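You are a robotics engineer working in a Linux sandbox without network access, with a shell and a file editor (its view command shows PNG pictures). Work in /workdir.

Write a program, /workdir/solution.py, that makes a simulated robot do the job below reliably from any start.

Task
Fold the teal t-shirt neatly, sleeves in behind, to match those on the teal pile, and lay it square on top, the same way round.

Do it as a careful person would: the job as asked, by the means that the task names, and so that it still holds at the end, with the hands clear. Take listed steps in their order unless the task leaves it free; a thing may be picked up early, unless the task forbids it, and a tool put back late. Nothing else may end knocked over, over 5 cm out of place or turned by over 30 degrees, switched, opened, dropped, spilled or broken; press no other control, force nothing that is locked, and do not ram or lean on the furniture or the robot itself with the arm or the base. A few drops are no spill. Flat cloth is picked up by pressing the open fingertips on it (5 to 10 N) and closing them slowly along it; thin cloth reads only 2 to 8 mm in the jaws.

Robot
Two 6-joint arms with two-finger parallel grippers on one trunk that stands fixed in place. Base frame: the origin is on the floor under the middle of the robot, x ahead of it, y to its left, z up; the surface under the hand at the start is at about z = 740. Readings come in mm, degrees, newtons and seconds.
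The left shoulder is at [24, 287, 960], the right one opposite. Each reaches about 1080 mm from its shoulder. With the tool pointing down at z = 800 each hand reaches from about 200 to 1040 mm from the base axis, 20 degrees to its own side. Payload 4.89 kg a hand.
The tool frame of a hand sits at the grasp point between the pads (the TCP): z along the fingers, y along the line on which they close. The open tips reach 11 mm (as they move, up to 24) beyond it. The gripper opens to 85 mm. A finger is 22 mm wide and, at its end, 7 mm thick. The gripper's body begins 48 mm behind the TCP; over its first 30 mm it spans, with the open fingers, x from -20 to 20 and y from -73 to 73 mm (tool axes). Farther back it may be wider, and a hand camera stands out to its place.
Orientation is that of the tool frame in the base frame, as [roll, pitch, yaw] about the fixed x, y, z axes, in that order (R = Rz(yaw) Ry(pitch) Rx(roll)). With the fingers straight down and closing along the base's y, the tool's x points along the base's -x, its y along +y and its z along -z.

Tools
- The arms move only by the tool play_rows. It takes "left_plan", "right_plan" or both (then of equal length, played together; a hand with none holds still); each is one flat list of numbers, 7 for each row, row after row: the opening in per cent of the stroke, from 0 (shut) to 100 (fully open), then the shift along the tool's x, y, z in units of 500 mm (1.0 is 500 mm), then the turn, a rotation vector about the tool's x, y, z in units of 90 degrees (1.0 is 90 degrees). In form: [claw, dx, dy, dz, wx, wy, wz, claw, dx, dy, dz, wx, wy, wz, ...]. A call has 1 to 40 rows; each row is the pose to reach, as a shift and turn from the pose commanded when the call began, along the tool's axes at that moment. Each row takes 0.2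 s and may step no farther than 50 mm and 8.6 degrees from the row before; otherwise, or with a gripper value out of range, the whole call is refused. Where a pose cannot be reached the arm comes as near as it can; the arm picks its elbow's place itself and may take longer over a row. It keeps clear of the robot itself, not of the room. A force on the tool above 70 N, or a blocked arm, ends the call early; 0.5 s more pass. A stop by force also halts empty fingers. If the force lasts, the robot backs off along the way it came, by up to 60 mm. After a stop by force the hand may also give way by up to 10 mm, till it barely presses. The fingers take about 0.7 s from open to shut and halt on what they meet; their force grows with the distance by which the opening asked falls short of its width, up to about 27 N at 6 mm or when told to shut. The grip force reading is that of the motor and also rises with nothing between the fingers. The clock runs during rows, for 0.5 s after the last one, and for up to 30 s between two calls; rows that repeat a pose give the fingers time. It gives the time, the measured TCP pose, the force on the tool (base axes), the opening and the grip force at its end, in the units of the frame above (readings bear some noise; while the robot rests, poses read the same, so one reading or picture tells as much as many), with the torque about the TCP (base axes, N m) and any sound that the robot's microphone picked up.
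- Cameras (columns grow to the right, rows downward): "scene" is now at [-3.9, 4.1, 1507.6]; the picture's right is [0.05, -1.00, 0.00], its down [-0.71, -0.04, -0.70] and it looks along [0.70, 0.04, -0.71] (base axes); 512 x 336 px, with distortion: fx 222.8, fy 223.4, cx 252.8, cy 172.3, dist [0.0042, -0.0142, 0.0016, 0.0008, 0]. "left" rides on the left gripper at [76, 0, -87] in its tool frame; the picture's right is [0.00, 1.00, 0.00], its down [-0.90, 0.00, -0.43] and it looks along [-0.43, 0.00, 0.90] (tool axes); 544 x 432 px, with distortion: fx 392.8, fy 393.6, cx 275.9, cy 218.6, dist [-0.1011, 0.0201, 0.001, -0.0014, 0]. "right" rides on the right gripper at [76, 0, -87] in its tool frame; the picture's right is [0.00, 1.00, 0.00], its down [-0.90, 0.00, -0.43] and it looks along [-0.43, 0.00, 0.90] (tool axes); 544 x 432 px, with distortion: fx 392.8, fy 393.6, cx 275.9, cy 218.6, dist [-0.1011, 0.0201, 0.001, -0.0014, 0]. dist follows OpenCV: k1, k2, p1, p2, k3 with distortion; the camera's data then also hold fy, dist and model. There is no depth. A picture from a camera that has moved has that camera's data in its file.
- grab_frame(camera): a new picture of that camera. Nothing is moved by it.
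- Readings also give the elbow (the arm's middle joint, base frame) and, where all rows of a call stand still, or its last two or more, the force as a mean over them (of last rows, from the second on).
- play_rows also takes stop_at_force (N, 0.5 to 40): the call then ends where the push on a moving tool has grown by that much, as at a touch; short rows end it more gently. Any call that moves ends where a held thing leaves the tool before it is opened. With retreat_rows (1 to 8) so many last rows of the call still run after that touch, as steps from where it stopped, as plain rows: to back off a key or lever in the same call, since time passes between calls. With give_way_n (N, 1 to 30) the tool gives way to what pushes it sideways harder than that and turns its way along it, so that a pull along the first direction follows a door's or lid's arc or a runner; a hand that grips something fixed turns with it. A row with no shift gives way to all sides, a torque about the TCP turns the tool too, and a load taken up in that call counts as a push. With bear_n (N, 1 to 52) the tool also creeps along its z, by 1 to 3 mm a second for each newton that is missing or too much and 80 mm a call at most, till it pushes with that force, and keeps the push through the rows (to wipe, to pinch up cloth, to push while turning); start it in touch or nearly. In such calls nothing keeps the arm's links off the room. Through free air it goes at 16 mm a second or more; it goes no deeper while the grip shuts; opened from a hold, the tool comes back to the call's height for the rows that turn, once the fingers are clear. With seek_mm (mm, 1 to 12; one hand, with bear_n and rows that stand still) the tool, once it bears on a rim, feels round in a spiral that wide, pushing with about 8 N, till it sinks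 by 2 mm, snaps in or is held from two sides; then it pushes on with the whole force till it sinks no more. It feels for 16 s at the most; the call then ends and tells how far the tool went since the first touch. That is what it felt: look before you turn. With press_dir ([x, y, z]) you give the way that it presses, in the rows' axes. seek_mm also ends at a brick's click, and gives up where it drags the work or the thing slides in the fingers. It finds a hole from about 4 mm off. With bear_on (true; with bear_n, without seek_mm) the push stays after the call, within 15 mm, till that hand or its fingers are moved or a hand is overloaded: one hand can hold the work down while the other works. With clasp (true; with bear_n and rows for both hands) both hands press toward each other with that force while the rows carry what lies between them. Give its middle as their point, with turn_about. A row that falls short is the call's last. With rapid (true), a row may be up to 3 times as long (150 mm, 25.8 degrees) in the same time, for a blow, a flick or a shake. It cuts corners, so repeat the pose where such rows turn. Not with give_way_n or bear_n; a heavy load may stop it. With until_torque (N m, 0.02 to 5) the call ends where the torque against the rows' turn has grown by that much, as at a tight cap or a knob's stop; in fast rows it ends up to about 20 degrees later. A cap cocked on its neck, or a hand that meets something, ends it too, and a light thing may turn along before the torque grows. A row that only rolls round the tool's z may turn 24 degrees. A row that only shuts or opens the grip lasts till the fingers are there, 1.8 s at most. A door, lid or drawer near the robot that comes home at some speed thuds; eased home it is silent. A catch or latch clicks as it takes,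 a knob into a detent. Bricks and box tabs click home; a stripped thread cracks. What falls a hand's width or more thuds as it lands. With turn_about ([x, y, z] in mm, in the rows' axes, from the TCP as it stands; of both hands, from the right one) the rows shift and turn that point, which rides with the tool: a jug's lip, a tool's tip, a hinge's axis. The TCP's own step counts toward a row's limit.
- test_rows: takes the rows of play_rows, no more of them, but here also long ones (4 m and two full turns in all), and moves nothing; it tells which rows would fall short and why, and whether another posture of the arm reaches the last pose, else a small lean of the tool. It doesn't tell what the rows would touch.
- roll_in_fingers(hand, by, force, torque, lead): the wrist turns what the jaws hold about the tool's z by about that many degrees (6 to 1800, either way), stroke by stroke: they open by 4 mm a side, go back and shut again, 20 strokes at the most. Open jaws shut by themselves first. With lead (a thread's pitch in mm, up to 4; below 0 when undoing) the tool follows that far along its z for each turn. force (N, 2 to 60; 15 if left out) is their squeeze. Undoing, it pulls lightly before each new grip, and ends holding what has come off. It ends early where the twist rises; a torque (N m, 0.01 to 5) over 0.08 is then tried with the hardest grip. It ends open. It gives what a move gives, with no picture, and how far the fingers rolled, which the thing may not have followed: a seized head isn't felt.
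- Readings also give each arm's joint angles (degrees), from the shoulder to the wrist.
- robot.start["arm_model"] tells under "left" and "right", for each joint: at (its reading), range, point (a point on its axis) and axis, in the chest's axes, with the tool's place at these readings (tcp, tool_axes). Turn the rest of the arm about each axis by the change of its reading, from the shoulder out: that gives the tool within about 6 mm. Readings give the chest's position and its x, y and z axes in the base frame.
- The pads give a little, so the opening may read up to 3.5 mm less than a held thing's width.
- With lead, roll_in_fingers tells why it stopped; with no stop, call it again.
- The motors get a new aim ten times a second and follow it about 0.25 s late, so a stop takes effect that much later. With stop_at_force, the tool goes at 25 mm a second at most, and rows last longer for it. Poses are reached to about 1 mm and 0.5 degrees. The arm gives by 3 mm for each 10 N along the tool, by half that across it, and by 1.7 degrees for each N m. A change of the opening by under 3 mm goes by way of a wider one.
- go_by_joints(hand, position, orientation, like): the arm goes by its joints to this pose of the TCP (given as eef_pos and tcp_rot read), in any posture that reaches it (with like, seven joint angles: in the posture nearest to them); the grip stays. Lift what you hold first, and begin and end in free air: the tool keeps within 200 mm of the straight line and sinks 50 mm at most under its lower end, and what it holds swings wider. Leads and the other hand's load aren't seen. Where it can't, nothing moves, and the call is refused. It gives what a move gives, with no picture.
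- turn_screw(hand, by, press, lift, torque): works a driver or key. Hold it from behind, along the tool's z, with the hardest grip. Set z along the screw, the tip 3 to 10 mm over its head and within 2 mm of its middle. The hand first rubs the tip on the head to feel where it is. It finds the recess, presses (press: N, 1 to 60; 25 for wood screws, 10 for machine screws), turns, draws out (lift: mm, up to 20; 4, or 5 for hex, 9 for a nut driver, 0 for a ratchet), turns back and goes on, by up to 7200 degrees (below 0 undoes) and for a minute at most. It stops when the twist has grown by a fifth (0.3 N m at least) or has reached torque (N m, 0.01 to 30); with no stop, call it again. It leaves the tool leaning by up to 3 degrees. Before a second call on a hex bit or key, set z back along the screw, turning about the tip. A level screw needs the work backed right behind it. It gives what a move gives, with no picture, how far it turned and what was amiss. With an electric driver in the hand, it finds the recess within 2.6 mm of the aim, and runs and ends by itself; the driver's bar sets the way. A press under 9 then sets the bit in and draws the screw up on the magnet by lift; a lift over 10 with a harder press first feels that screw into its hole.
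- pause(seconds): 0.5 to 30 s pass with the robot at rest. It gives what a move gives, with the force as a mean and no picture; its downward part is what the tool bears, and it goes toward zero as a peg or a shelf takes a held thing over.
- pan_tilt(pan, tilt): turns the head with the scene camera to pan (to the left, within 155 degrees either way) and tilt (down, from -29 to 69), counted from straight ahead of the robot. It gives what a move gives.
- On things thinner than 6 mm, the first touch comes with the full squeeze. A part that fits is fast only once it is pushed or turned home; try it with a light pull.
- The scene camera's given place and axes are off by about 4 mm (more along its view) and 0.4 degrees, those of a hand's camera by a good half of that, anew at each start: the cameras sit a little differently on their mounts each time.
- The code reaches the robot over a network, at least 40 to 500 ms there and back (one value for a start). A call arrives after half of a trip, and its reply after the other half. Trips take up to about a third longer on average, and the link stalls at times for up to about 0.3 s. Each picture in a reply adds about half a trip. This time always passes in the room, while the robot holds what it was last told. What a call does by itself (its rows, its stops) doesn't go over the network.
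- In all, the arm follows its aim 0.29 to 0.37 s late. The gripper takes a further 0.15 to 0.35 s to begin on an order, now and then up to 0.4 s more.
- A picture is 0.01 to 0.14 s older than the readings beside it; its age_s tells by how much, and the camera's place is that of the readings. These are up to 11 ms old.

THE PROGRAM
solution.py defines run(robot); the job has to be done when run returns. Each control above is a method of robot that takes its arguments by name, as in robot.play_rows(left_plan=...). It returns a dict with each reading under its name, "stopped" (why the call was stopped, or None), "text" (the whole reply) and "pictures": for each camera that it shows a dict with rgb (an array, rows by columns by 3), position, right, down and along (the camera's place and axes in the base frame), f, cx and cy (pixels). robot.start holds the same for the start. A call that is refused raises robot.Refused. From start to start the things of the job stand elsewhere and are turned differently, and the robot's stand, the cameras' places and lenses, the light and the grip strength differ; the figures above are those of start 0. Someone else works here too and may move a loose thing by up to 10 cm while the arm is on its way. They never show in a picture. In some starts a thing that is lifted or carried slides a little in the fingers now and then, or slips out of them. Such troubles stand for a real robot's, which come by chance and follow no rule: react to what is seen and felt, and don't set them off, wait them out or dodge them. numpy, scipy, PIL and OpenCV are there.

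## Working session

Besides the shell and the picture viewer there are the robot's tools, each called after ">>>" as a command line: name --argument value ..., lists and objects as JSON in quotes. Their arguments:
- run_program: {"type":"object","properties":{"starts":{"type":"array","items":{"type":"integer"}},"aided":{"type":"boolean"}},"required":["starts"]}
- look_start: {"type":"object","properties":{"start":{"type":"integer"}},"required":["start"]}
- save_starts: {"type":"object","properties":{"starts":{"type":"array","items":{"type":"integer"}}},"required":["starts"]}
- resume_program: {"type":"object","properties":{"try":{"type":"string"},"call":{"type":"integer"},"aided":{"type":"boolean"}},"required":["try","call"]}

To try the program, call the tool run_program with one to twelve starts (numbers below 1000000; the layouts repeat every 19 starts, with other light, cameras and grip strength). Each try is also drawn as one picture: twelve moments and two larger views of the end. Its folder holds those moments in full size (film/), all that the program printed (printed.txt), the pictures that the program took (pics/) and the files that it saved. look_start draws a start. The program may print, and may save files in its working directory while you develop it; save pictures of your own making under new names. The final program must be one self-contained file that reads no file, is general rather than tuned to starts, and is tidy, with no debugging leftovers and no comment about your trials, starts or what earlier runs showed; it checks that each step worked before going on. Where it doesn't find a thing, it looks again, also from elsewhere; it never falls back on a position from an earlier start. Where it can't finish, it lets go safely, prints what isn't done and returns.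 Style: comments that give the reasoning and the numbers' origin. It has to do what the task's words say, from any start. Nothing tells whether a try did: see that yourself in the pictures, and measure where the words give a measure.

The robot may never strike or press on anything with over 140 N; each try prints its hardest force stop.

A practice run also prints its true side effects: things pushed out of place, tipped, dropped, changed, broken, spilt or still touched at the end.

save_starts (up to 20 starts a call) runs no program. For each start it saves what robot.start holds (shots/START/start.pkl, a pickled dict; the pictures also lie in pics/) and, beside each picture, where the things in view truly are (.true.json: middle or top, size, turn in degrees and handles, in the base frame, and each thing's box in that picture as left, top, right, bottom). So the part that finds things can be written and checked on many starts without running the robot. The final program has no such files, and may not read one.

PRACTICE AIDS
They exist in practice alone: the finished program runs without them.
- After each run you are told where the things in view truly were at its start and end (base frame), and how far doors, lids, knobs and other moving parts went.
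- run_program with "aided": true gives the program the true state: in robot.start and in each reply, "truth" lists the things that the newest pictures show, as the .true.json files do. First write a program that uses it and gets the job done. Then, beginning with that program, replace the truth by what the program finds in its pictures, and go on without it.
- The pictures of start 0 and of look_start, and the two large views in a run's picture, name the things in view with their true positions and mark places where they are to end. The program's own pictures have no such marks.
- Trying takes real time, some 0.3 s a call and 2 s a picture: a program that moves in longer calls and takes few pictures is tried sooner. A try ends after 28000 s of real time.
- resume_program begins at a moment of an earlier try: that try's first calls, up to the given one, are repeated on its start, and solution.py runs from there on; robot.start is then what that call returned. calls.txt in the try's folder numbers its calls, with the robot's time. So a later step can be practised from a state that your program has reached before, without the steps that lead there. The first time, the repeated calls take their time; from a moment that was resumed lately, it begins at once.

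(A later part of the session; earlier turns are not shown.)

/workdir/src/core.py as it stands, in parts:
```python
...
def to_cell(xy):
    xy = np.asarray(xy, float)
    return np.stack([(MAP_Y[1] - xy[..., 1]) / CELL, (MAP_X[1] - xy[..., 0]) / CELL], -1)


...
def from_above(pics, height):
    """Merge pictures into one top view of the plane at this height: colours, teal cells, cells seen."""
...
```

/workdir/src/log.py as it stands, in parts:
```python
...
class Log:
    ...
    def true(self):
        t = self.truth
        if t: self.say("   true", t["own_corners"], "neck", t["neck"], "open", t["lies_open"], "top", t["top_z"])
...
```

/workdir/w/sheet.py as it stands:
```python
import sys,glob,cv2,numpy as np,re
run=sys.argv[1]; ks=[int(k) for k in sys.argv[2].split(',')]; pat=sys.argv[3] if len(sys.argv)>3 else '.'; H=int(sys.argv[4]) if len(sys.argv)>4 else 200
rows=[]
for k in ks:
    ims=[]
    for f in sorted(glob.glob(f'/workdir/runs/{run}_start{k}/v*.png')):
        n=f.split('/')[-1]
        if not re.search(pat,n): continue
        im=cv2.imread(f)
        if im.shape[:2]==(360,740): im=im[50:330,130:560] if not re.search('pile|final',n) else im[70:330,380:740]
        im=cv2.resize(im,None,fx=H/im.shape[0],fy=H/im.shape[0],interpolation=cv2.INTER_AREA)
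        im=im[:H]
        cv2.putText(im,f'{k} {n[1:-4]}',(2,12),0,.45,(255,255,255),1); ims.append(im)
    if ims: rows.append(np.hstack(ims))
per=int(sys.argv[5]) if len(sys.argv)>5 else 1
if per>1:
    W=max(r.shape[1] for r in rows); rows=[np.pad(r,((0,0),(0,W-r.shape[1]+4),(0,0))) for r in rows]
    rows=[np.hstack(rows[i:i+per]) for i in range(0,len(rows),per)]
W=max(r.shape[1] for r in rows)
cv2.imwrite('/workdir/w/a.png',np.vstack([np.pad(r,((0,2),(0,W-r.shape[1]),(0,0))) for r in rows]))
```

View /workdir/w/a.png

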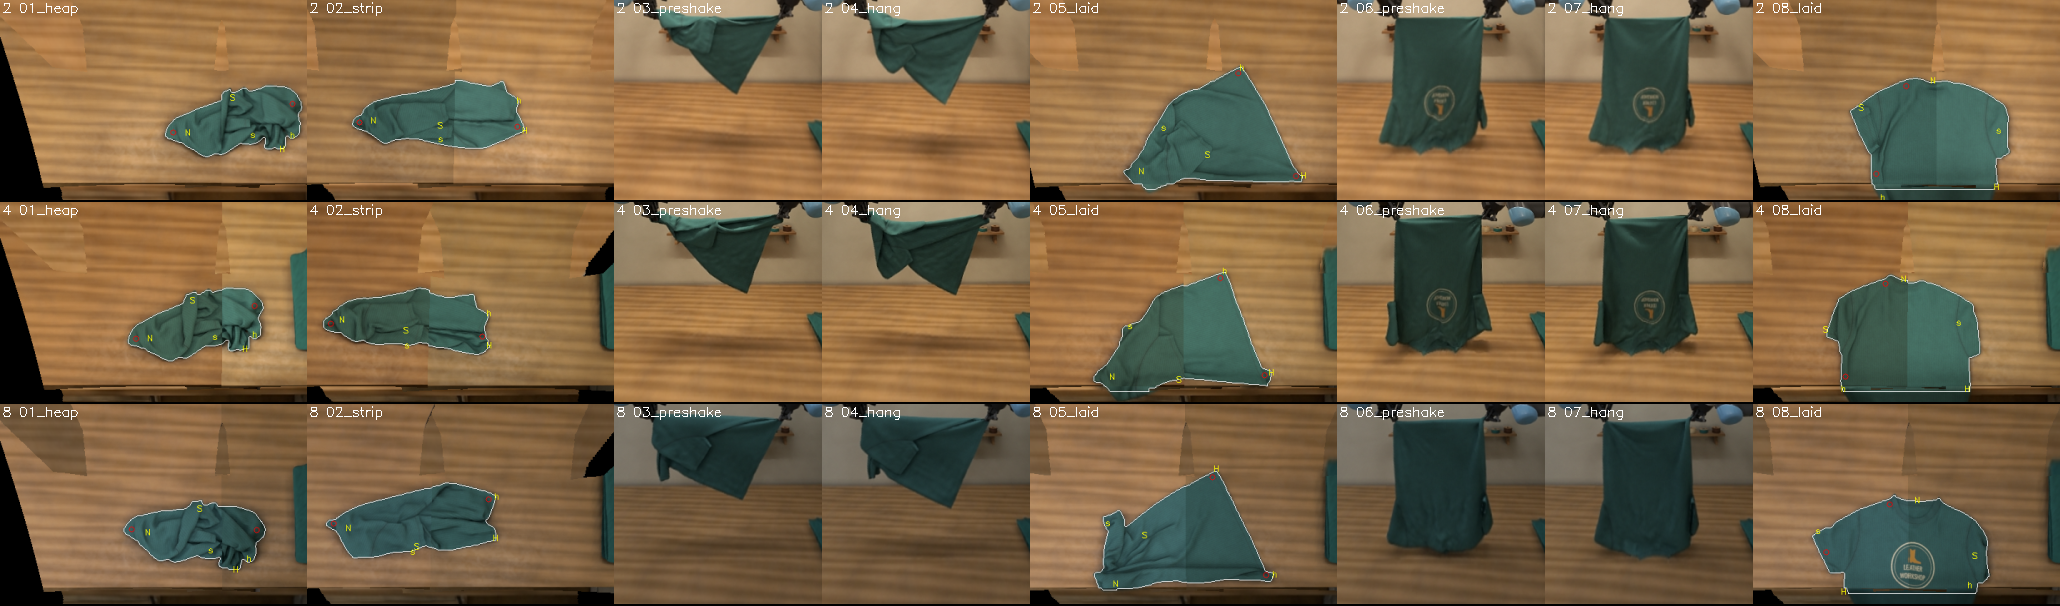

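```bash
cd /workdir; python3 w/sheet.py 006 0,6,10,1,3,5,7,11,9 'heap|strip|hang|laid' 170; for k in 1 3; do cat runs/006_start$k/log.txt; done
```

```text
[5 t=3 r=6]    true [[691.0, -181.0, 742.0], [732.0, -225.0, 742.0], [895.0, -40.0, 786.0], [755.0, -91.0, 767.0]] neck [799.0, 135.0, 767.0] open 0.24 top 817.0
[5 t=3 r=6] gap 334.02180333712795
[5 t=3 r=6] pinch {'left': array([807.2, 183. , 760.2, -87.7,   0. ,  -0. ]), 'right': array([ 832.9, -246.3,  760.2,   92.3,   -0. ,    0. ])}
[8 t=17 r=346]   shut [(array([807. , 182.1, 773. ]), 8.1, array([-1.6, -0.3,  7.1])), (array([ 832.5, -246.3,  769.7]), 8.8, array([ 1.2, -0.5,  6.4]))]
[9 t=21 r=436]   lifted [7.0, 5.0]
[10 t=24 r=491] stopped: stopped in row 2 (right hand): the force on the tool changed by as much as was asked; the commanded pose now l
[10 t=24 r=491]   taut 529.4003400074465 [array([-0.1, -1.9, -1.1]), array([-0.2,  2.7, -0.2])] [7.0, 5.0]
[11 t=24 r=494]    true [[903.0, -112.0, 1092.0], [874.0, -124.0, 1248.0], [823.0, 347.0, 1081.0], [834.0, 370.0, 1052.0]] neck [853.0, 357.0, 1351.0] open 0.13 top 1379.0
[11 t=24 r=494]   hang 352.0
[18 t=35 r=696]    true [[896.0, -127.0, 747.0], [719.0, -127.0, 744.0], [841.0, 354.0, 741.0], [889.0, 391.0, 749.0]] neck [621.0, 344.0, 754.0] open 0.47 top 806.0
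[18 t=35 r=696] gap 95.22851061179679
[18 t=35 r=696] pinch {'left': array([878.4, -99.4, 762.7, -59.7,  10.1, -17.3]), 'right': array([ 621.7, -132.6,  760.2,   77.9,    0. ,    0. ])}
[21 t=46 r=805]   shut [(array([ 878.4, -101.5,  767.9]), 2.6, array([-3. , -0.8,  6.1])), (array([ 623.2, -132.2,  767.5]), 7.2, array([0.9, 1.4, 5.5]))]
[22 t=50 r=890]   lifted [2.6, 7.0]
[23 t=52 r=916] stopped: stopped in row 1 (left hand): the force on the tool changed by as much as was asked; the commanded pose now li
[23 t=52 r=916]   taut 285.34738477862385 [array([ 1. , -2.1, -0.3]), array([ 0.3,  2.5, -1.1])] [2.6, 7.0]
[24 t=52 r=919]    true [[878.0, 285.0, 1363.0], [896.0, 6.0, 1295.0], [895.0, 85.0, 806.0], [811.0, 275.0, 827.0]] neck [785.0, 46.0, 755.0] open 0.09 top 1380.0
[24 t=52 r=919]   hang 640.0
[25 t=54 r=953] SHORT left 843.1589162463915 [380. 269. 790.  23.   0.  -0.] time: 53.7
left_eef_pos: [974.3, 270.1, 1388.1]
left_tcp_rot: [-122.0, 53.2, -125.9]
left_contact_force: [-0.3, -1.5, -0.2]
left_wrist_torque: [0.01, 0.04, 0.04]
left_gripper_width: 2.6
left_grasp_force: 31.8
left_joint angles: [-1.8, 39.1, 0.0, 39.1, 149.4, 79.4, 28.9]
left_elbow: [326.3, 421.0, 1290.2]
right_eef_pos: [969.7, -6.9, 1387.3]
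right_tcp_rot: [-96.9, 4.5, -66.0]
right_contact_force: [
[25 t=54 r=953] SHORT right 839.3573808296369 [380.  -4. 790. 110.   0.   0.] time: 53.7
left_eef_pos: [974.3, 270.1, 1388.1]
left_tcp_rot: [-122.0, 53.2, -125.9]
left_contact_force: [-0.3, -1.5, -0.2]
left_wrist_torque: [0.01, 0.04, 0.04]
left_gripper_width: 2.6
left_grasp_force: 31.8
left_joint angles: [-1.8, 39.1, 0.0, 39.1, 149.4, 79.4, 28.9]
left_elbow: [326.3, 421.0, 1290.2]
right_eef_pos: [969.7, -6.9, 1387.3]
right_tcp_rot: [-96.9, 4.5, -66.0]
right_contact_force: [
[31 t=62 r=1027]    true [[1056.0, 161.0, 758.0], [1017.0, 204.0, 748.0], [1067.0, 67.0, 741.0], [1035.0, 211.0, 741.0]] neck [946.0, -62.0, 742.0] open 0.16 top 863.0
[31 t=62 r=1028] out of reach
[31 t=62 r=1028] end
[5 t=4 r=8]    true [[637.0, -180.0, 742.0], [658.0, -237.0, 742.0], [879.0, -128.0, 786.0], [730.0, -121.0, 767.0]] neck [857.0, 71.0, 767.0] open 0.24 top 817.0
[5 t=4 r=8] gap 288.4138627893883
[5 t=4 r=8] pinch {'left': array([884. , 112.2, 760.2,  68.5,   0. ,   0. ]), 'right': array([ 745.6, -296.3,  760.2,   68.5,    0. ,    0. ])}
[8 t=16 r=235]   shut [(array([885.8, 113.1, 772. ]), 7.1, array([-1.8,  0.1,  6.4])), (array([ 746.7, -296.4,  769.2]), 4.6, array([-0.4, -0.6,  6.7]))]
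[9 t=20 r=364]   lifted [6.3, 4.1]
[10 t=23 r=444] stopped: stopped in row 2 (right hand): the force on the tool changed by as much as was asked; the commanded pose now l
[10 t=23 r=444]   taut 528.6027336289513 [array([-1.3, -3.3, -0.1]), array([-1.1,  2.3, -0.1])] [6.3, 4.1]
[11 t=23 r=450]    true [[887.0, -157.0, 1096.0], [889.0, -125.0, 1243.0], [827.0, 315.0, 1094.0], [838.0, 357.0, 1066.0]] neck [850.0, 311.0, 1362.0] open 0.13 top 1381.0
[13 t=27 r=529]    true [[877.0, -157.0, 1094.0], [878.0, -142.0, 1232.0], [811.0, 292.0, 1088.0], [822.0, 353.0, 1063.0]] neck [853.0, 303.0, 1359.0] open 0.13 top 1378.0
[13 t=27 r=529]   hang 344.0
[20 t=37 r=728]    true [[873.0, -162.0, 742.0], [736.0, -152.0, 742.0], [830.0, 330.0, 741.0], [906.0, 355.0, 741.0]] neck [613.0, 297.0, 774.0] open 0.46 top 799.0
[20 t=37 r=728] gap 111.49408447641659
[20 t=37 r=728] pinch {'left': array([ 872.6, -128.7,  762.9,  -59.3,   12.2,  -20.6]), 'right': array([ 615.4, -170.6,  760.2,   78.2,    0. ,    0. ])}
[23 t=53 r=884]   shut [(array([ 871.3, -129. ,  768.5]), 4.7, array([-5.8, -1. ,  6. ])), (array([ 617.1, -170.6,  768.8]), 7.0, array([ 2.1, -0.7,  7.6]))]
[24 t=57 r=957]   lifted [4.0, 6.3]
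[25 t=59 r=978] stopped: stopped in row 1 (left hand): the force on the tool changed by as much as was asked; the commanded pose now li
[25 t=59 r=978]   taut 279.9244540943145 [array([ 0. , -3.1, -0.3]), array([-0.5,  2.4, -0.9])] [4.0, 6.3]
[26 t=59 r=982]    true [[891.0, 218.0, 1358.0], [903.0, -32.0, 1233.0], [899.0, 15.0, 805.0], [861.0, 262.0, 848.0]] neck [839.0, 15.0, 760.0] open 0.1 top 1382.0
[28 t=63 r=1033]    true [[891.0, 214.0, 1358.0], [899.0, -22.0, 1233.0], [906.0, -17.0, 803.0], [865.0, 261.0, 846.0]] neck [859.0, 12.0, 761.0] open 0.09 top 1382.0
[28 t=63 r=1033]   hang 644.0
[29 t=66 r=1059] SHORT left 868.0685486905994 [376. 224. 790.  21.   0.  -0.] time: 65.6
left_eef_pos: [998.7, 221.8, 1394.8]
left_tcp_rot: [-102.3, 56.4, -112.2]
left_contact_force: [0.0, -0.3, -0.4]
left_wrist_torque: [0.0, -0.02, 0.03]
left_gripper_width: 4.0
left_grasp_force: 11.6
left_joint angles: [1.2, 46.7, 0.0, 32.6, 162.4, 79.4, 31.7]
left_elbow: [367.7, 409.4, 1252.6]
right_eef_pos: [987.0, -44.1, 1390.0]
right_tcp_rot: [-92.4, 2.0, -68.2]
right_contact_force: [0
[29 t=66 r=1059] SHORT right 856.3416485149993 [376. -44. 790. 110.   0.   0.] time: 65.6
left_eef_pos: [998.7, 221.8, 1394.8]
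left_tcp_rot: [-102.3, 56.4, -112.2]
left_contact_force: [0.0, -0.3, -0.4]
left_wrist_torque: [0.0, -0.02, 0.03]
left_gripper_width: 4.0
left_grasp_force: 11.6
left_joint angles: [1.2, 46.7, 0.0, 32.6, 162.4, 79.4, 31.7]
left_elbow: [367.7, 409.4, 1252.6]
right_eef_pos: [987.0, -44.1, 1390.0]
right_tcp_rot: [-92.4, 2.0, -68.2]
right_contact_force: [0
[35 t=75 r=1125]    true [[1042.0, 250.0, 753.0], [1105.0, 49.0, 741.0], [1054.0, -49.0, 741.0], [984.0, 250.0, 741.0]] neck [993.0, -11.0, 742.0] open 0.18 top 837.0
[35 t=75 r=1126] out of reach
[35 t=75 r=1126] end
```

View /workdir/w/a.png

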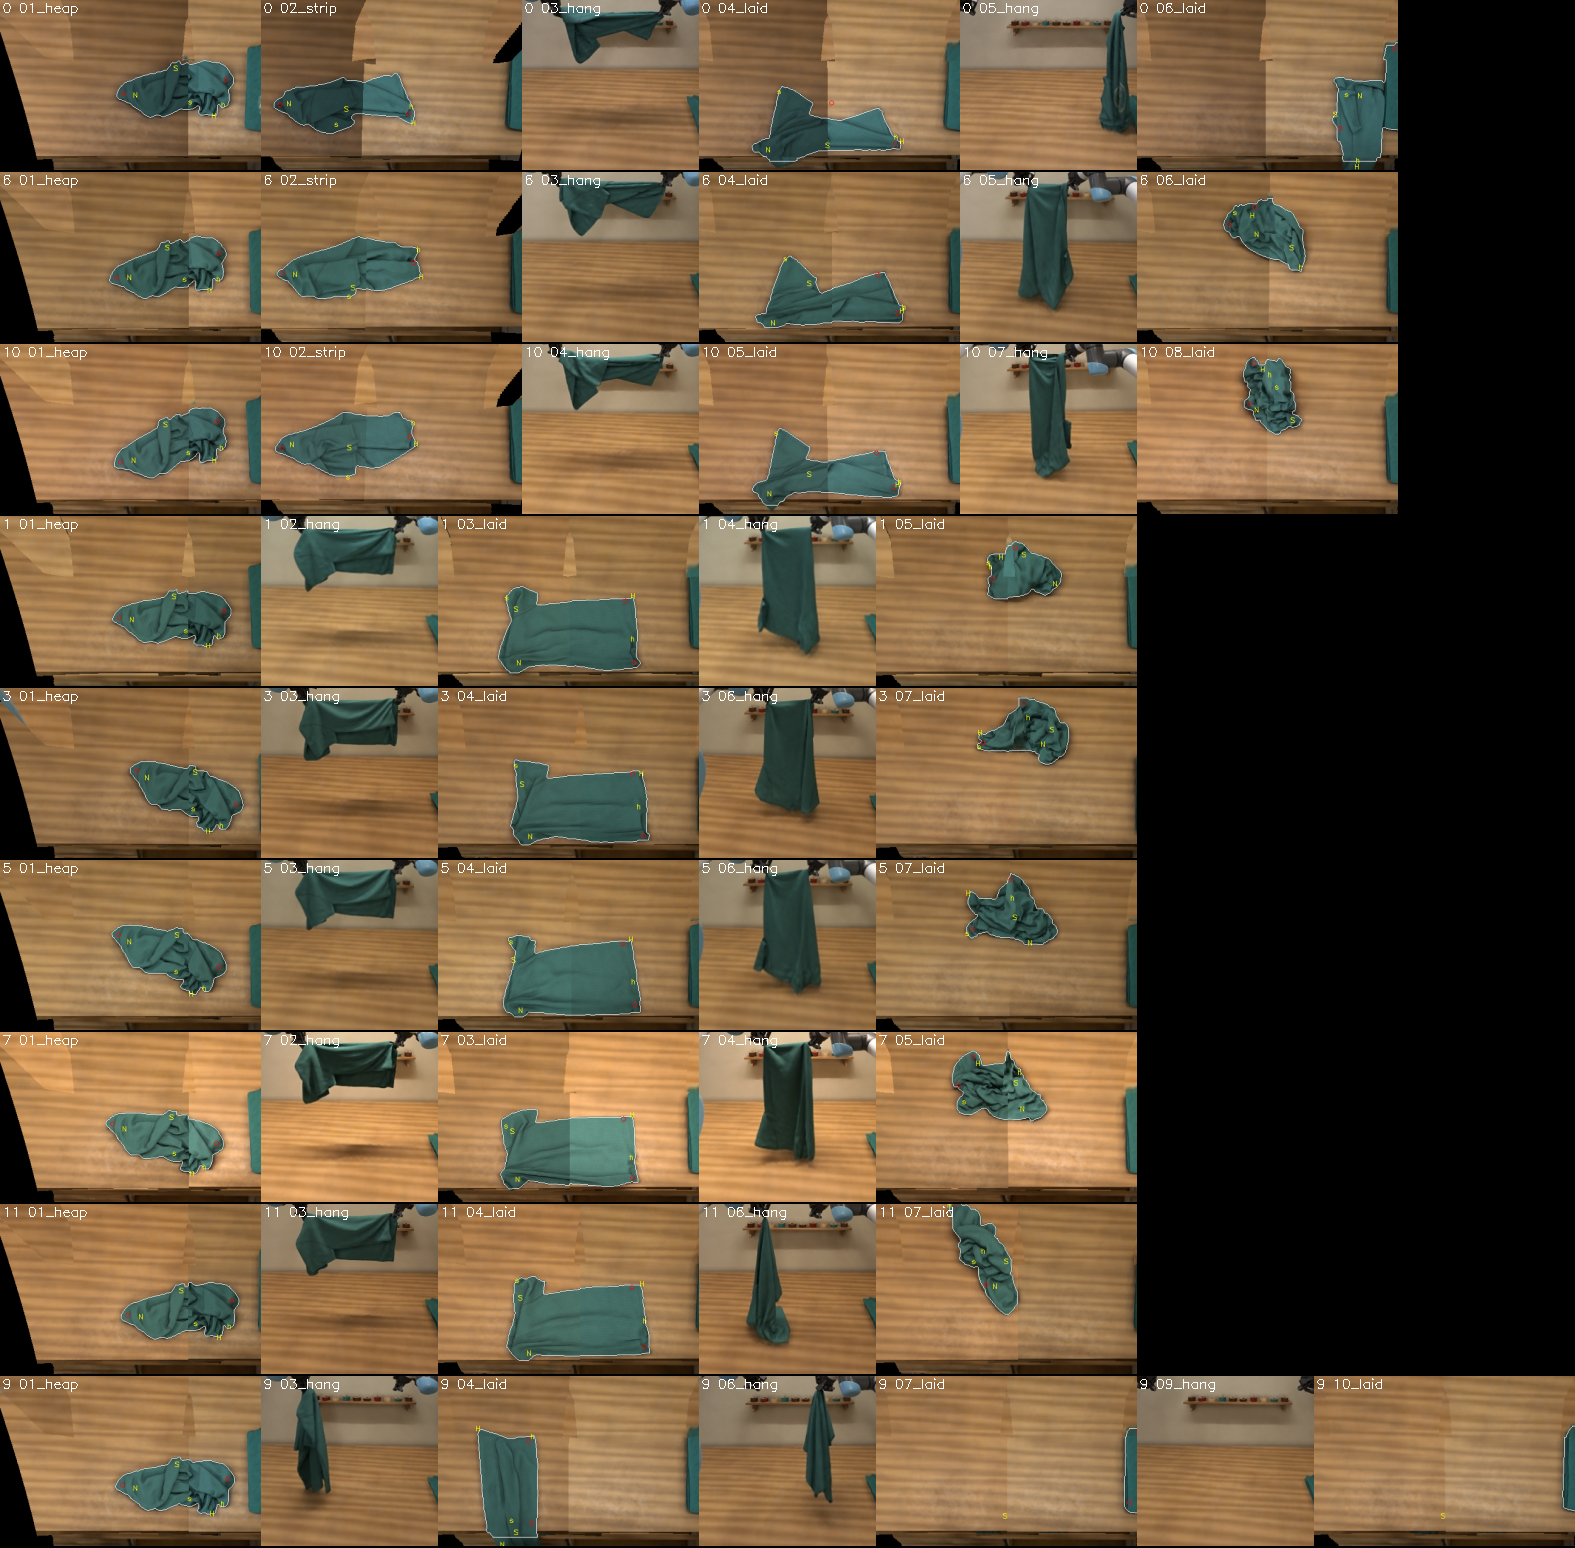

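```bash
cd /workdir; cat > w/rep.py <<'E'
import sys,re
def load(folder):
    out=[]
    for blk in open(folder+'/replies.txt').read().split('--- ')[1:]:
        d={'n':int(blk.split('\n')[0])}
        for l in blk.split('\n')[1:]:
            if ': ' in l:
                k,v=l.split(': ',1); d[k]=v
        d['blk']=blk; out.append(d)
    return out
if __name__=='__main__':
    for d in load(sys.argv[1]):
        if len(sys.argv)>2 and not int(sys.argv[2])<=d['n']<=int(sys.argv[3]): continue
        print(d['n'],d.get('time'),*[f"{h[0]} {d.get(h+'_eef_pos')} w{d.get(h+'_gripper_width')} g{d.get(h+'_grasp_force')} F{d.get(h+'_contact_force')}" for h in('left','right')])
E
python3 - <<'E'
import sys; sys.path.insert(0,'/workdir/w')
from rep import load
for k in range(12):
    R=load(f'/workdir/runs/006_start{k}')
    s=''
    for a,b,c,d in zip(R,R[1:],R[2:],R[3:]):
        for h in('left','right'):
            try:
                if float(a[h+'_gripper_width'])>30 and float(b[h+'_gripper_width'])<20:
                    s+=f" |{h[0]} dt{float(b['time'])-float(a['time']):.0f} "+' '.join(f"{x[h+'_gripper_width']}/{float(x[h+'_grasp_force']):.0f}" for x in(b,c,d))
            except KeyError: pass
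    print(k,s)
E
sed -n '/--- 8$/,/--- 9$/p' runs/006_start9/replies.txt | cut -c1-300; cat runs/006_start8/calls.txt | cut -c1-110 | tail -32
```

```text
0  |l dt4 8.1/27 6.8/24 6.2/23 |l dt10 8.2/22 7.2/21 7.2/20 |r dt10 7.3/8 6.4/6 6.4/6 |l dt9 0.1/20 0.1/20 0.1/20 |r dt9 8.3/7 7.9/6 7.9/6
1  |l dt9 8.1/21 7.0/16 7.0/16 |r dt9 8.8/6 5.0/31 5.0/31 |l dt5 2.6/32 2.6/32 2.6/31 |r dt5 7.2/22 7.0/22 7.0/21
2  |l dt5 7.4/30 7.1/26 6.3/25 |l dt10 8.7/14 7.7/11 7.7/11 |r dt10 5.4/4 3.8/42 3.8/41 |l dt10 6.4/5 2.9/42 2.9/42 |r dt10 6.0/5 6.0/6 5.4/5
3  |l dt6 7.1/31 6.3/27 6.3/28 |r dt6 4.6/45 4.1/45 4.1/45 |l dt9 4.7/14 4.0/11 4.0/12 |r dt9 7.0/9 6.3/8 6.3/8
4  |l dt5 7.2/31 6.6/28 6.6/27 |l dt6 7.7/41 6.8/38 6.8/38 |r dt6 3.3/37 3.3/37 3.3/37 |l dt9 3.0/32 3.0/31 3.0/31 |r dt9 6.4/7 6.4/6 6.4/5
5  |l dt11 8.0/25 7.2/22 7.2/23 |r dt11 8.1/7 5.3/36 5.3/36 |l dt5 3.5/24 3.5/24 3.5/24 |r dt5 6.4/27 6.1/26 6.1/26
6  |l dt5 7.9/31 7.2/28 7.2/27 |l dt10 6.9/41 6.7/39 6.7/40 |r dt10 6.8/9 5.8/6 5.8/6 |l dt5 2.2/40 2.2/40 2.2/39 |r dt5 4.6/38 4.6/38 4.6/38
7  |l dt10 8.4/22 6.6/19 6.6/18 |r dt10 7.9/4 4.3/21 4.3/21 |l dt6 3.8/18 3.1/17 3.1/17 |r dt6 6.2/19 6.1/17 6.1/18
8  |l dt5 8.0/40 7.8/38 6.7/36 |l dt5 7.4/36 6.6/35 6.6/35 |r dt5 3.3/39 3.3/38 3.3/38 |l dt11 3.4/42 3.4/42 3.4/42 |r dt11 6.7/10 6.1/7 5.4/4
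9  |l dt10 8.6/19 6.8/16 6.8/16 |r dt10 7.7/6 6.5/4 5.0/1 |l dt4 13.4/0 3.8/3 1.7/2 |r dt4 17.1/1 4.1/25 4.1/25 |l dt5 0.0/19 0.0/19 0.0/18 |r dt5 0.1/20 0.1/20 0.1/20
10  |l dt5 8.4/24 7.4/24 7.3/23 |l dt10 9.8/24 8.5/20 8.5/20 |r dt10 6.8/8 4.7/24 4.7/24 |l dt5 2.3/24 2.3/25 2.3/25 |r dt5 7.3/18 6.7/16 6.7/16
11  |l dt10 7.6/21 6.3/19 6.3/18 |r dt10 7.1/7 5.7/3 5.1/3 |l dt10 6.0/2 3.0/23 3.0/23 |r dt10 8.8/8 7.1/4 0.2/18
--- 8
time: 19.6
left_eef_pos: [775.5, 169.5, 772.8]
left_tcp_rot: [-179.8, 0.6, 91.0]
left_contact_force: [-0.9, -1.7, 6.2]
left_mean force: [-1.16, -0.43, 6.75]
left_gripper_width: 8.6
left_grasp_force: 19.3
left_joint angles: [8.9, 49.4, 0.0, 75.0, 124.4, 89.4, -80.1]
right_eef_pos: [801.2, -260.0, 769.0]
right_tcp_rot: [-179.6, 0.1, -88.5]
right_contact_force: [1.2, 0.3, 7.3]
right_mean force: [0.78, 0.18, 6.65]
right_gripper_width: 7.7
right_grasp_force: 6.4
right_joint angles: [2.0, 49.7, 0.0, 75.3, 125.4, 89.9, -89.5]
--- 9
15 31.1 s grab_frame
16 31.4 s grab_frame
17 35.4 s play_rows
18 37.0 s play_rows
19 41.9 s play_rows
20 46.0 s play_rows
21 49.2 s play_rows
22 49.4 s grab_frame
23 52.8 s play_rows
24 53.1 s grab_frame
25 57.7 s play_rows
26 59.6 s play_rows
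27 61.0 s play_rows
28 64.3 s play_rows
29 64.5 s grab_frame
30 64.9 s grab_frame
31 65.3 s grab_frame
32 69.2 s play_rows
33 70.7 s play_rows
34 81.7 s play_rows
35 85.7 s play_rows
36 88.7 s play_rows
37 88.9 s grab_frame
38 92.2 s play_rows
39 92.4 s grab_frame
40 98.5 s play_rows
41 100.4 s play_rows
42 101.8 s play_rows
43 105.5 s play_rows
44 105.8 s grab_frame
45 106.2 s grab_frame
46 106.5 s grab_frame
```

```bash
cd /workdir; python3 - <<'E'
import pickle,numpy as np,cv2,time
s=pickle.load(open('shots/0/start.pkl','rb'))
print([(j['at'],j['range']) for j in s['arm_model']['left']['joints']] if 'joints' in s['arm_model']['left'] else s['arm_model']['left'])
exec(open('src/core.py').read())
ims=[]
for k in range(12):
    pics,tr=pickle.load(open(f'runs/006_start{k}/d005_look.pkl','rb'))
    t=time.time(); v,c,seen=from_above(pics,779); dt=time.time()-t
    import json,glob
    th=json.load(open(f'shots/{k}/pics/000_scene.true.json'))['things']
    v=v.copy()
    for p in th[1:2]:
        box=cv2.boxPoints(((p['centre'][0],p['centre'][1]),(286,372),p['yaw']))
        for b in box: cv2.circle(v,tuple(int(round(q)) for q in to_cell(b)),1,(255,0,0),-1)
    cc=to_cell(th[1]['centre'][:2]).astype(int)
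    ims.append(cv2.resize(v[cc[1]-100:cc[1]+100,cc[0]-85:cc[0]+85],None,fx=1.6,fy=1.6,interpolation=cv2.INTER_CUBIC))
    print(k,[(p['centre'],p['yaw']) for p in th[1:]])
print(dt)
cv2.imwrite('w/a.png',np.vstack([np.hstack(ims[:6]),np.hstack(ims[6:])])[:,:,::-1])
E
```

```text
{'at': [15.03, 5.91, 0.0, 91.65, 97.56, 89.99, 15.04], 'range': [[-170.0, 170.0], [-95.0, 112.0], [0.0, 0.0], [2.0, 164.0], [-66.0, 273.0], [-170.0, 170.0], [-175.0, 175.0]], 'point': [[60.0, 420.0, 0.0], [24.2, 286.7, 0.0], [24.2, 286.7, 0.0], [100.4, 401.9, 422.7], [475.7, 301.1, 371.2], [442.8, 178.5, 371.2], [539.4, 152.5, 271.2]], 'axis': [[0.0, 0.0, -1.0], [0.2594, 0.9658, 0.0], [0.0, 0.0, 0.0], [0.2594, 0.9658, 0.0], [-0.2594, -0.9658, 0.0], [0.9658, -0.2594, 0.0002], [-0.0001, 0.0003, 1.0]], 'slides': [False, False, False, False, False, False, False], 'tcp': [539.4, 152.5, 129.2], 'tool_axes': [[-1.0, -0.0002, -0.0001], [-0.0002, 1.0, -0.0003], [0.0001, -0.0003, -1.0]]}
0 [([861.0, -474.0, 769.0], -93.0), ([878.0, -487.0, 749.0], -96.0)]
1 [([862.0, -488.0, 769.0], -88.0), ([880.0, -494.0, 749.0], -91.0)]
2 [([815.0, -584.0, 769.0], -91.0), ([832.0, -593.0, 749.0], -93.0)]
3 [([798.0, -526.0, 769.0], -89.0), ([816.0, -533.0, 749.0], -92.0)]Traceback (most recent call last):
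  File "<stdin>", line 15, in <module>
IndexError: list index out of range
```

View /workdir/w/a.png

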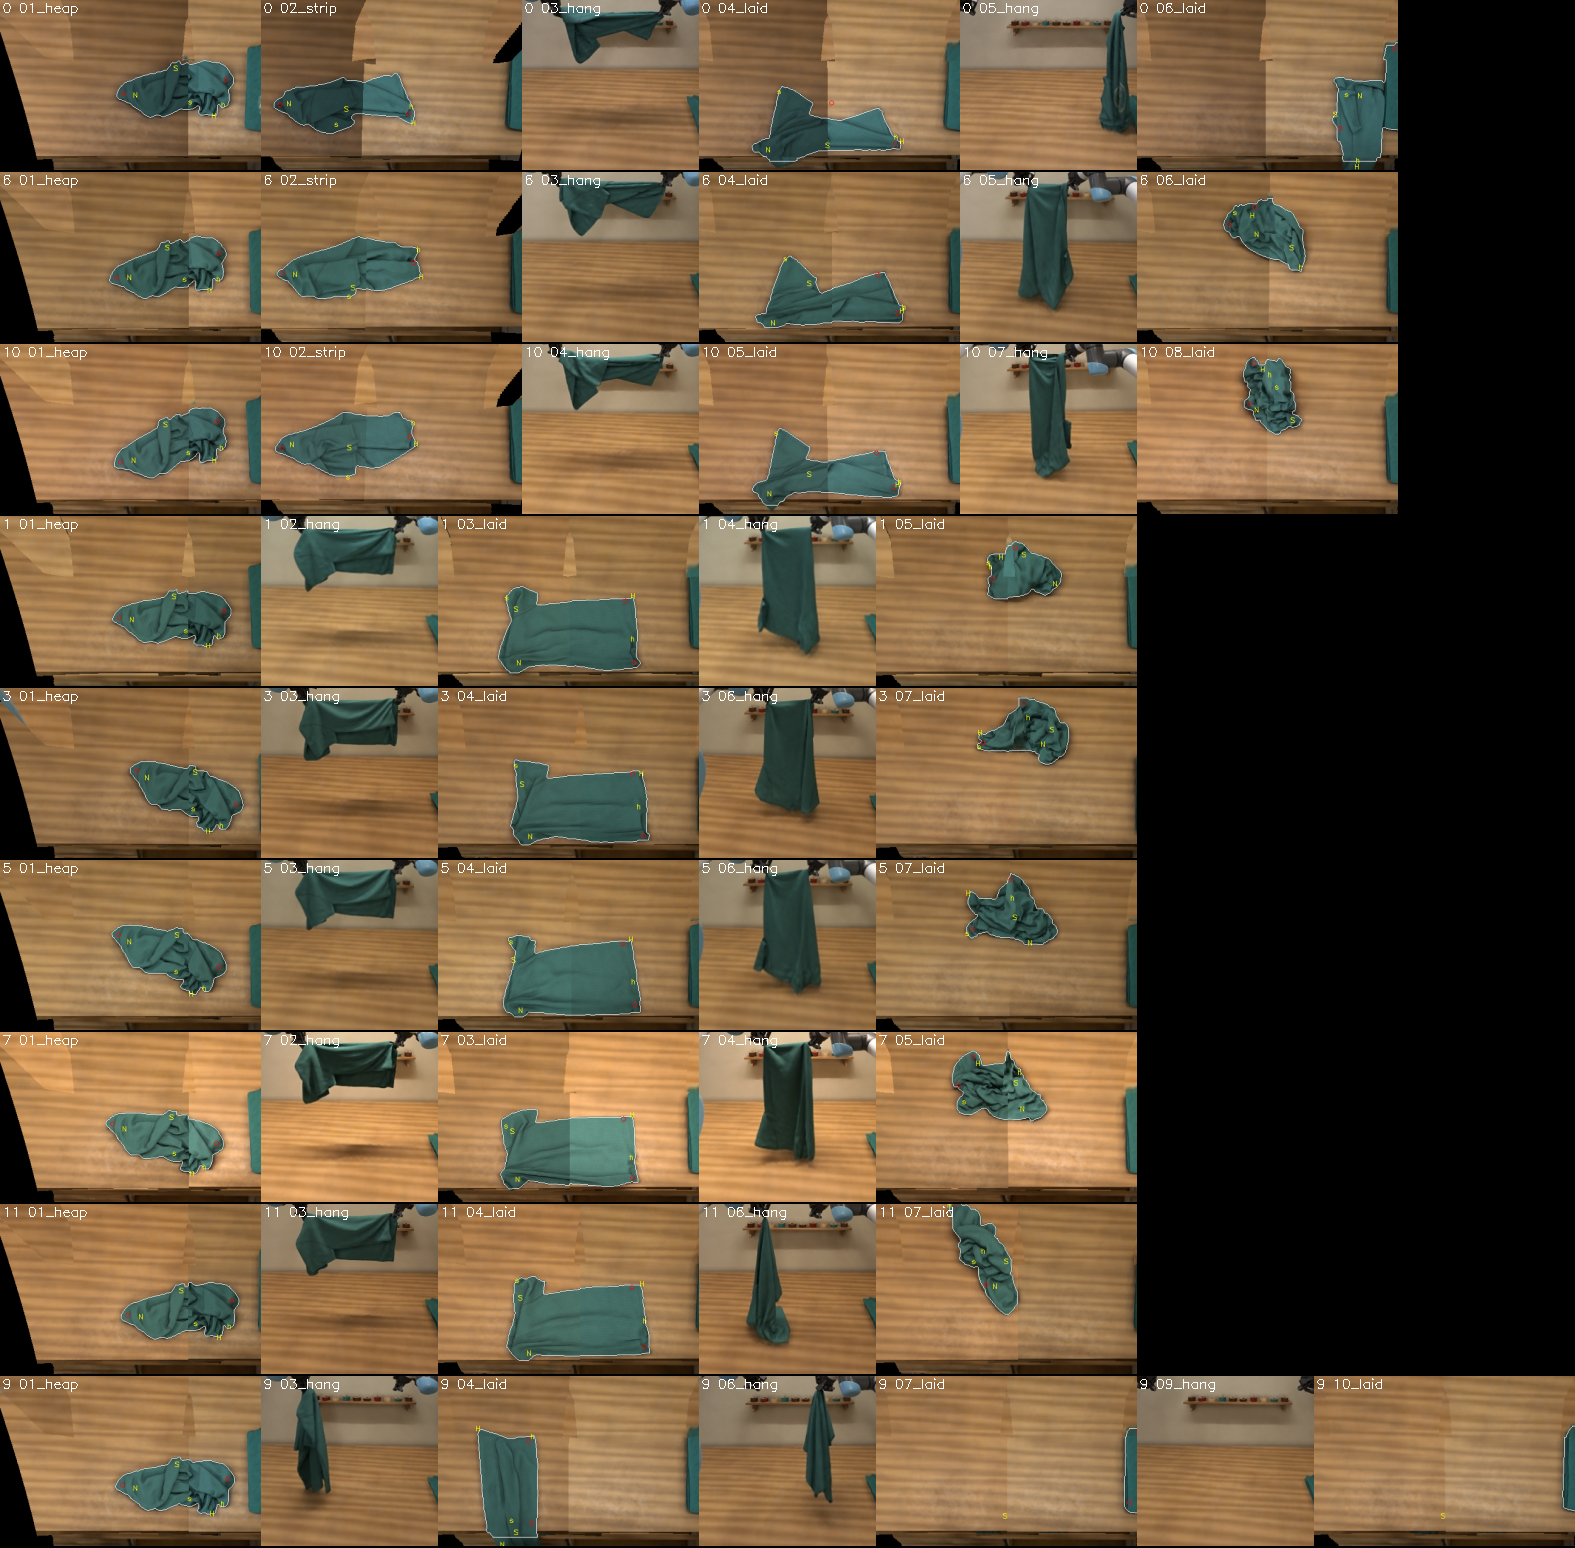

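```bash
cd /workdir; cat > w/tr.py <<'E'
import json,glob
def piles(k):
    out={}
    for f in glob.glob(f'/workdir/shots/{k%19}/pics/*.true.json'):
        for t in json.load(open(f))['things']:
            if t['name'].startswith('folded'): out[t['centre'][2]>760]=t
    return out
E
python3 - <<'E'
import pickle,numpy as np,cv2,time,sys
sys.path.insert(0,'w'); from tr import piles
exec(open('src/core.py').read())
ims=[]
for k in range(19): print(k,[(p['centre'],p['yaw']) for t,p in sorted(piles(k).items(),reverse=True)])
for k in range(12):
    pics,tr=pickle.load(open(f'runs/006_start{k}/d005_look.pkl','rb'))
    t=time.time(); v,c,seen=from_above(pics,779); dt=time.time()-t
    v=v.copy(); p=piles(k).get(True); cc=to_cell([850,-480]).astype(int)
    if p:
        box=cv2.boxPoints(((p['centre'][0],p['centre'][1]),(286,372),p['yaw']))
        for b in box: cv2.circle(v,tuple(int(round(q)) for q in to_cell(b)),1,(255,0,0),-1)
        cc=to_cell(p['centre'][:2]).astype(int)
    ims.append(cv2.resize(v[cc[1]-100:cc[1]+100,cc[0]-85:cc[0]+85],None,fx=1.5,fy=1.5,interpolation=cv2.INTER_CUBIC))
print(dt)
cv2.imwrite('w/b.png',np.vstack([np.hstack(ims[:6]),np.hstack(ims[6:])])[:,:,::-1])
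E
```

```text
0 [([861.0, -474.0, 769.0], -93.0), ([878.0, -487.0, 749.0], -96.0)]
1 [([862.0, -488.0, 769.0], -88.0), ([880.0, -494.0, 749.0], -91.0)]
2 [([815.0, -584.0, 769.0], -91.0), ([832.0, -593.0, 749.0], -93.0)]
3 [([798.0, -526.0, 769.0], -89.0), ([816.0, -533.0, 749.0], -92.0)]
4 []
5 [([799.0, -488.0, 769.0], -90.0), ([817.0, -496.0, 749.0], -92.0)]
6 [([819.0, -488.0, 769.0], -89.0)]
7 [([824.0, -484.0, 769.0], -88.0), ([842.0, -489.0, 749.0], -90.0)]
8 [([847.0, -490.0, 769.0], -89.0), ([864.0, -497.0, 749.0], -92.0)]
9 [([841.0, -479.0, 769.0], -89.0), ([859.0, -487.0, 749.0], -92.0)]
10 [([836.0, -480.0, 769.0], -87.0), ([852.0, -484.0, 749.0], -90.0)]
11 [([870.0, -526.0, 769.0], -91.0), ([887.0, -536.0, 749.0], -94.0)]
12 [([868.0, -576.0, 769.0], -91.0), ([885.0, -585.0, 749.0], -93.0)]
13 []
14 [([831.0, -580.0, 769.0], -85.0), ([848.0, -582.0, 749.0], -88.0)]
15 []
16 [([795.0, -537.0, 769.0], -90.0), ([813.0, -545.0, 749.0], -92.0)]
17 [([799.0, -585.0, 769.0], -88.0), ([817.0, -590.0, 749.0], -91.0)]
18 [([831.0, -481.0, 769.0], -88.0), ([849.0, -487.0, 749.0], -91.0)]
0.06343603134155273
```

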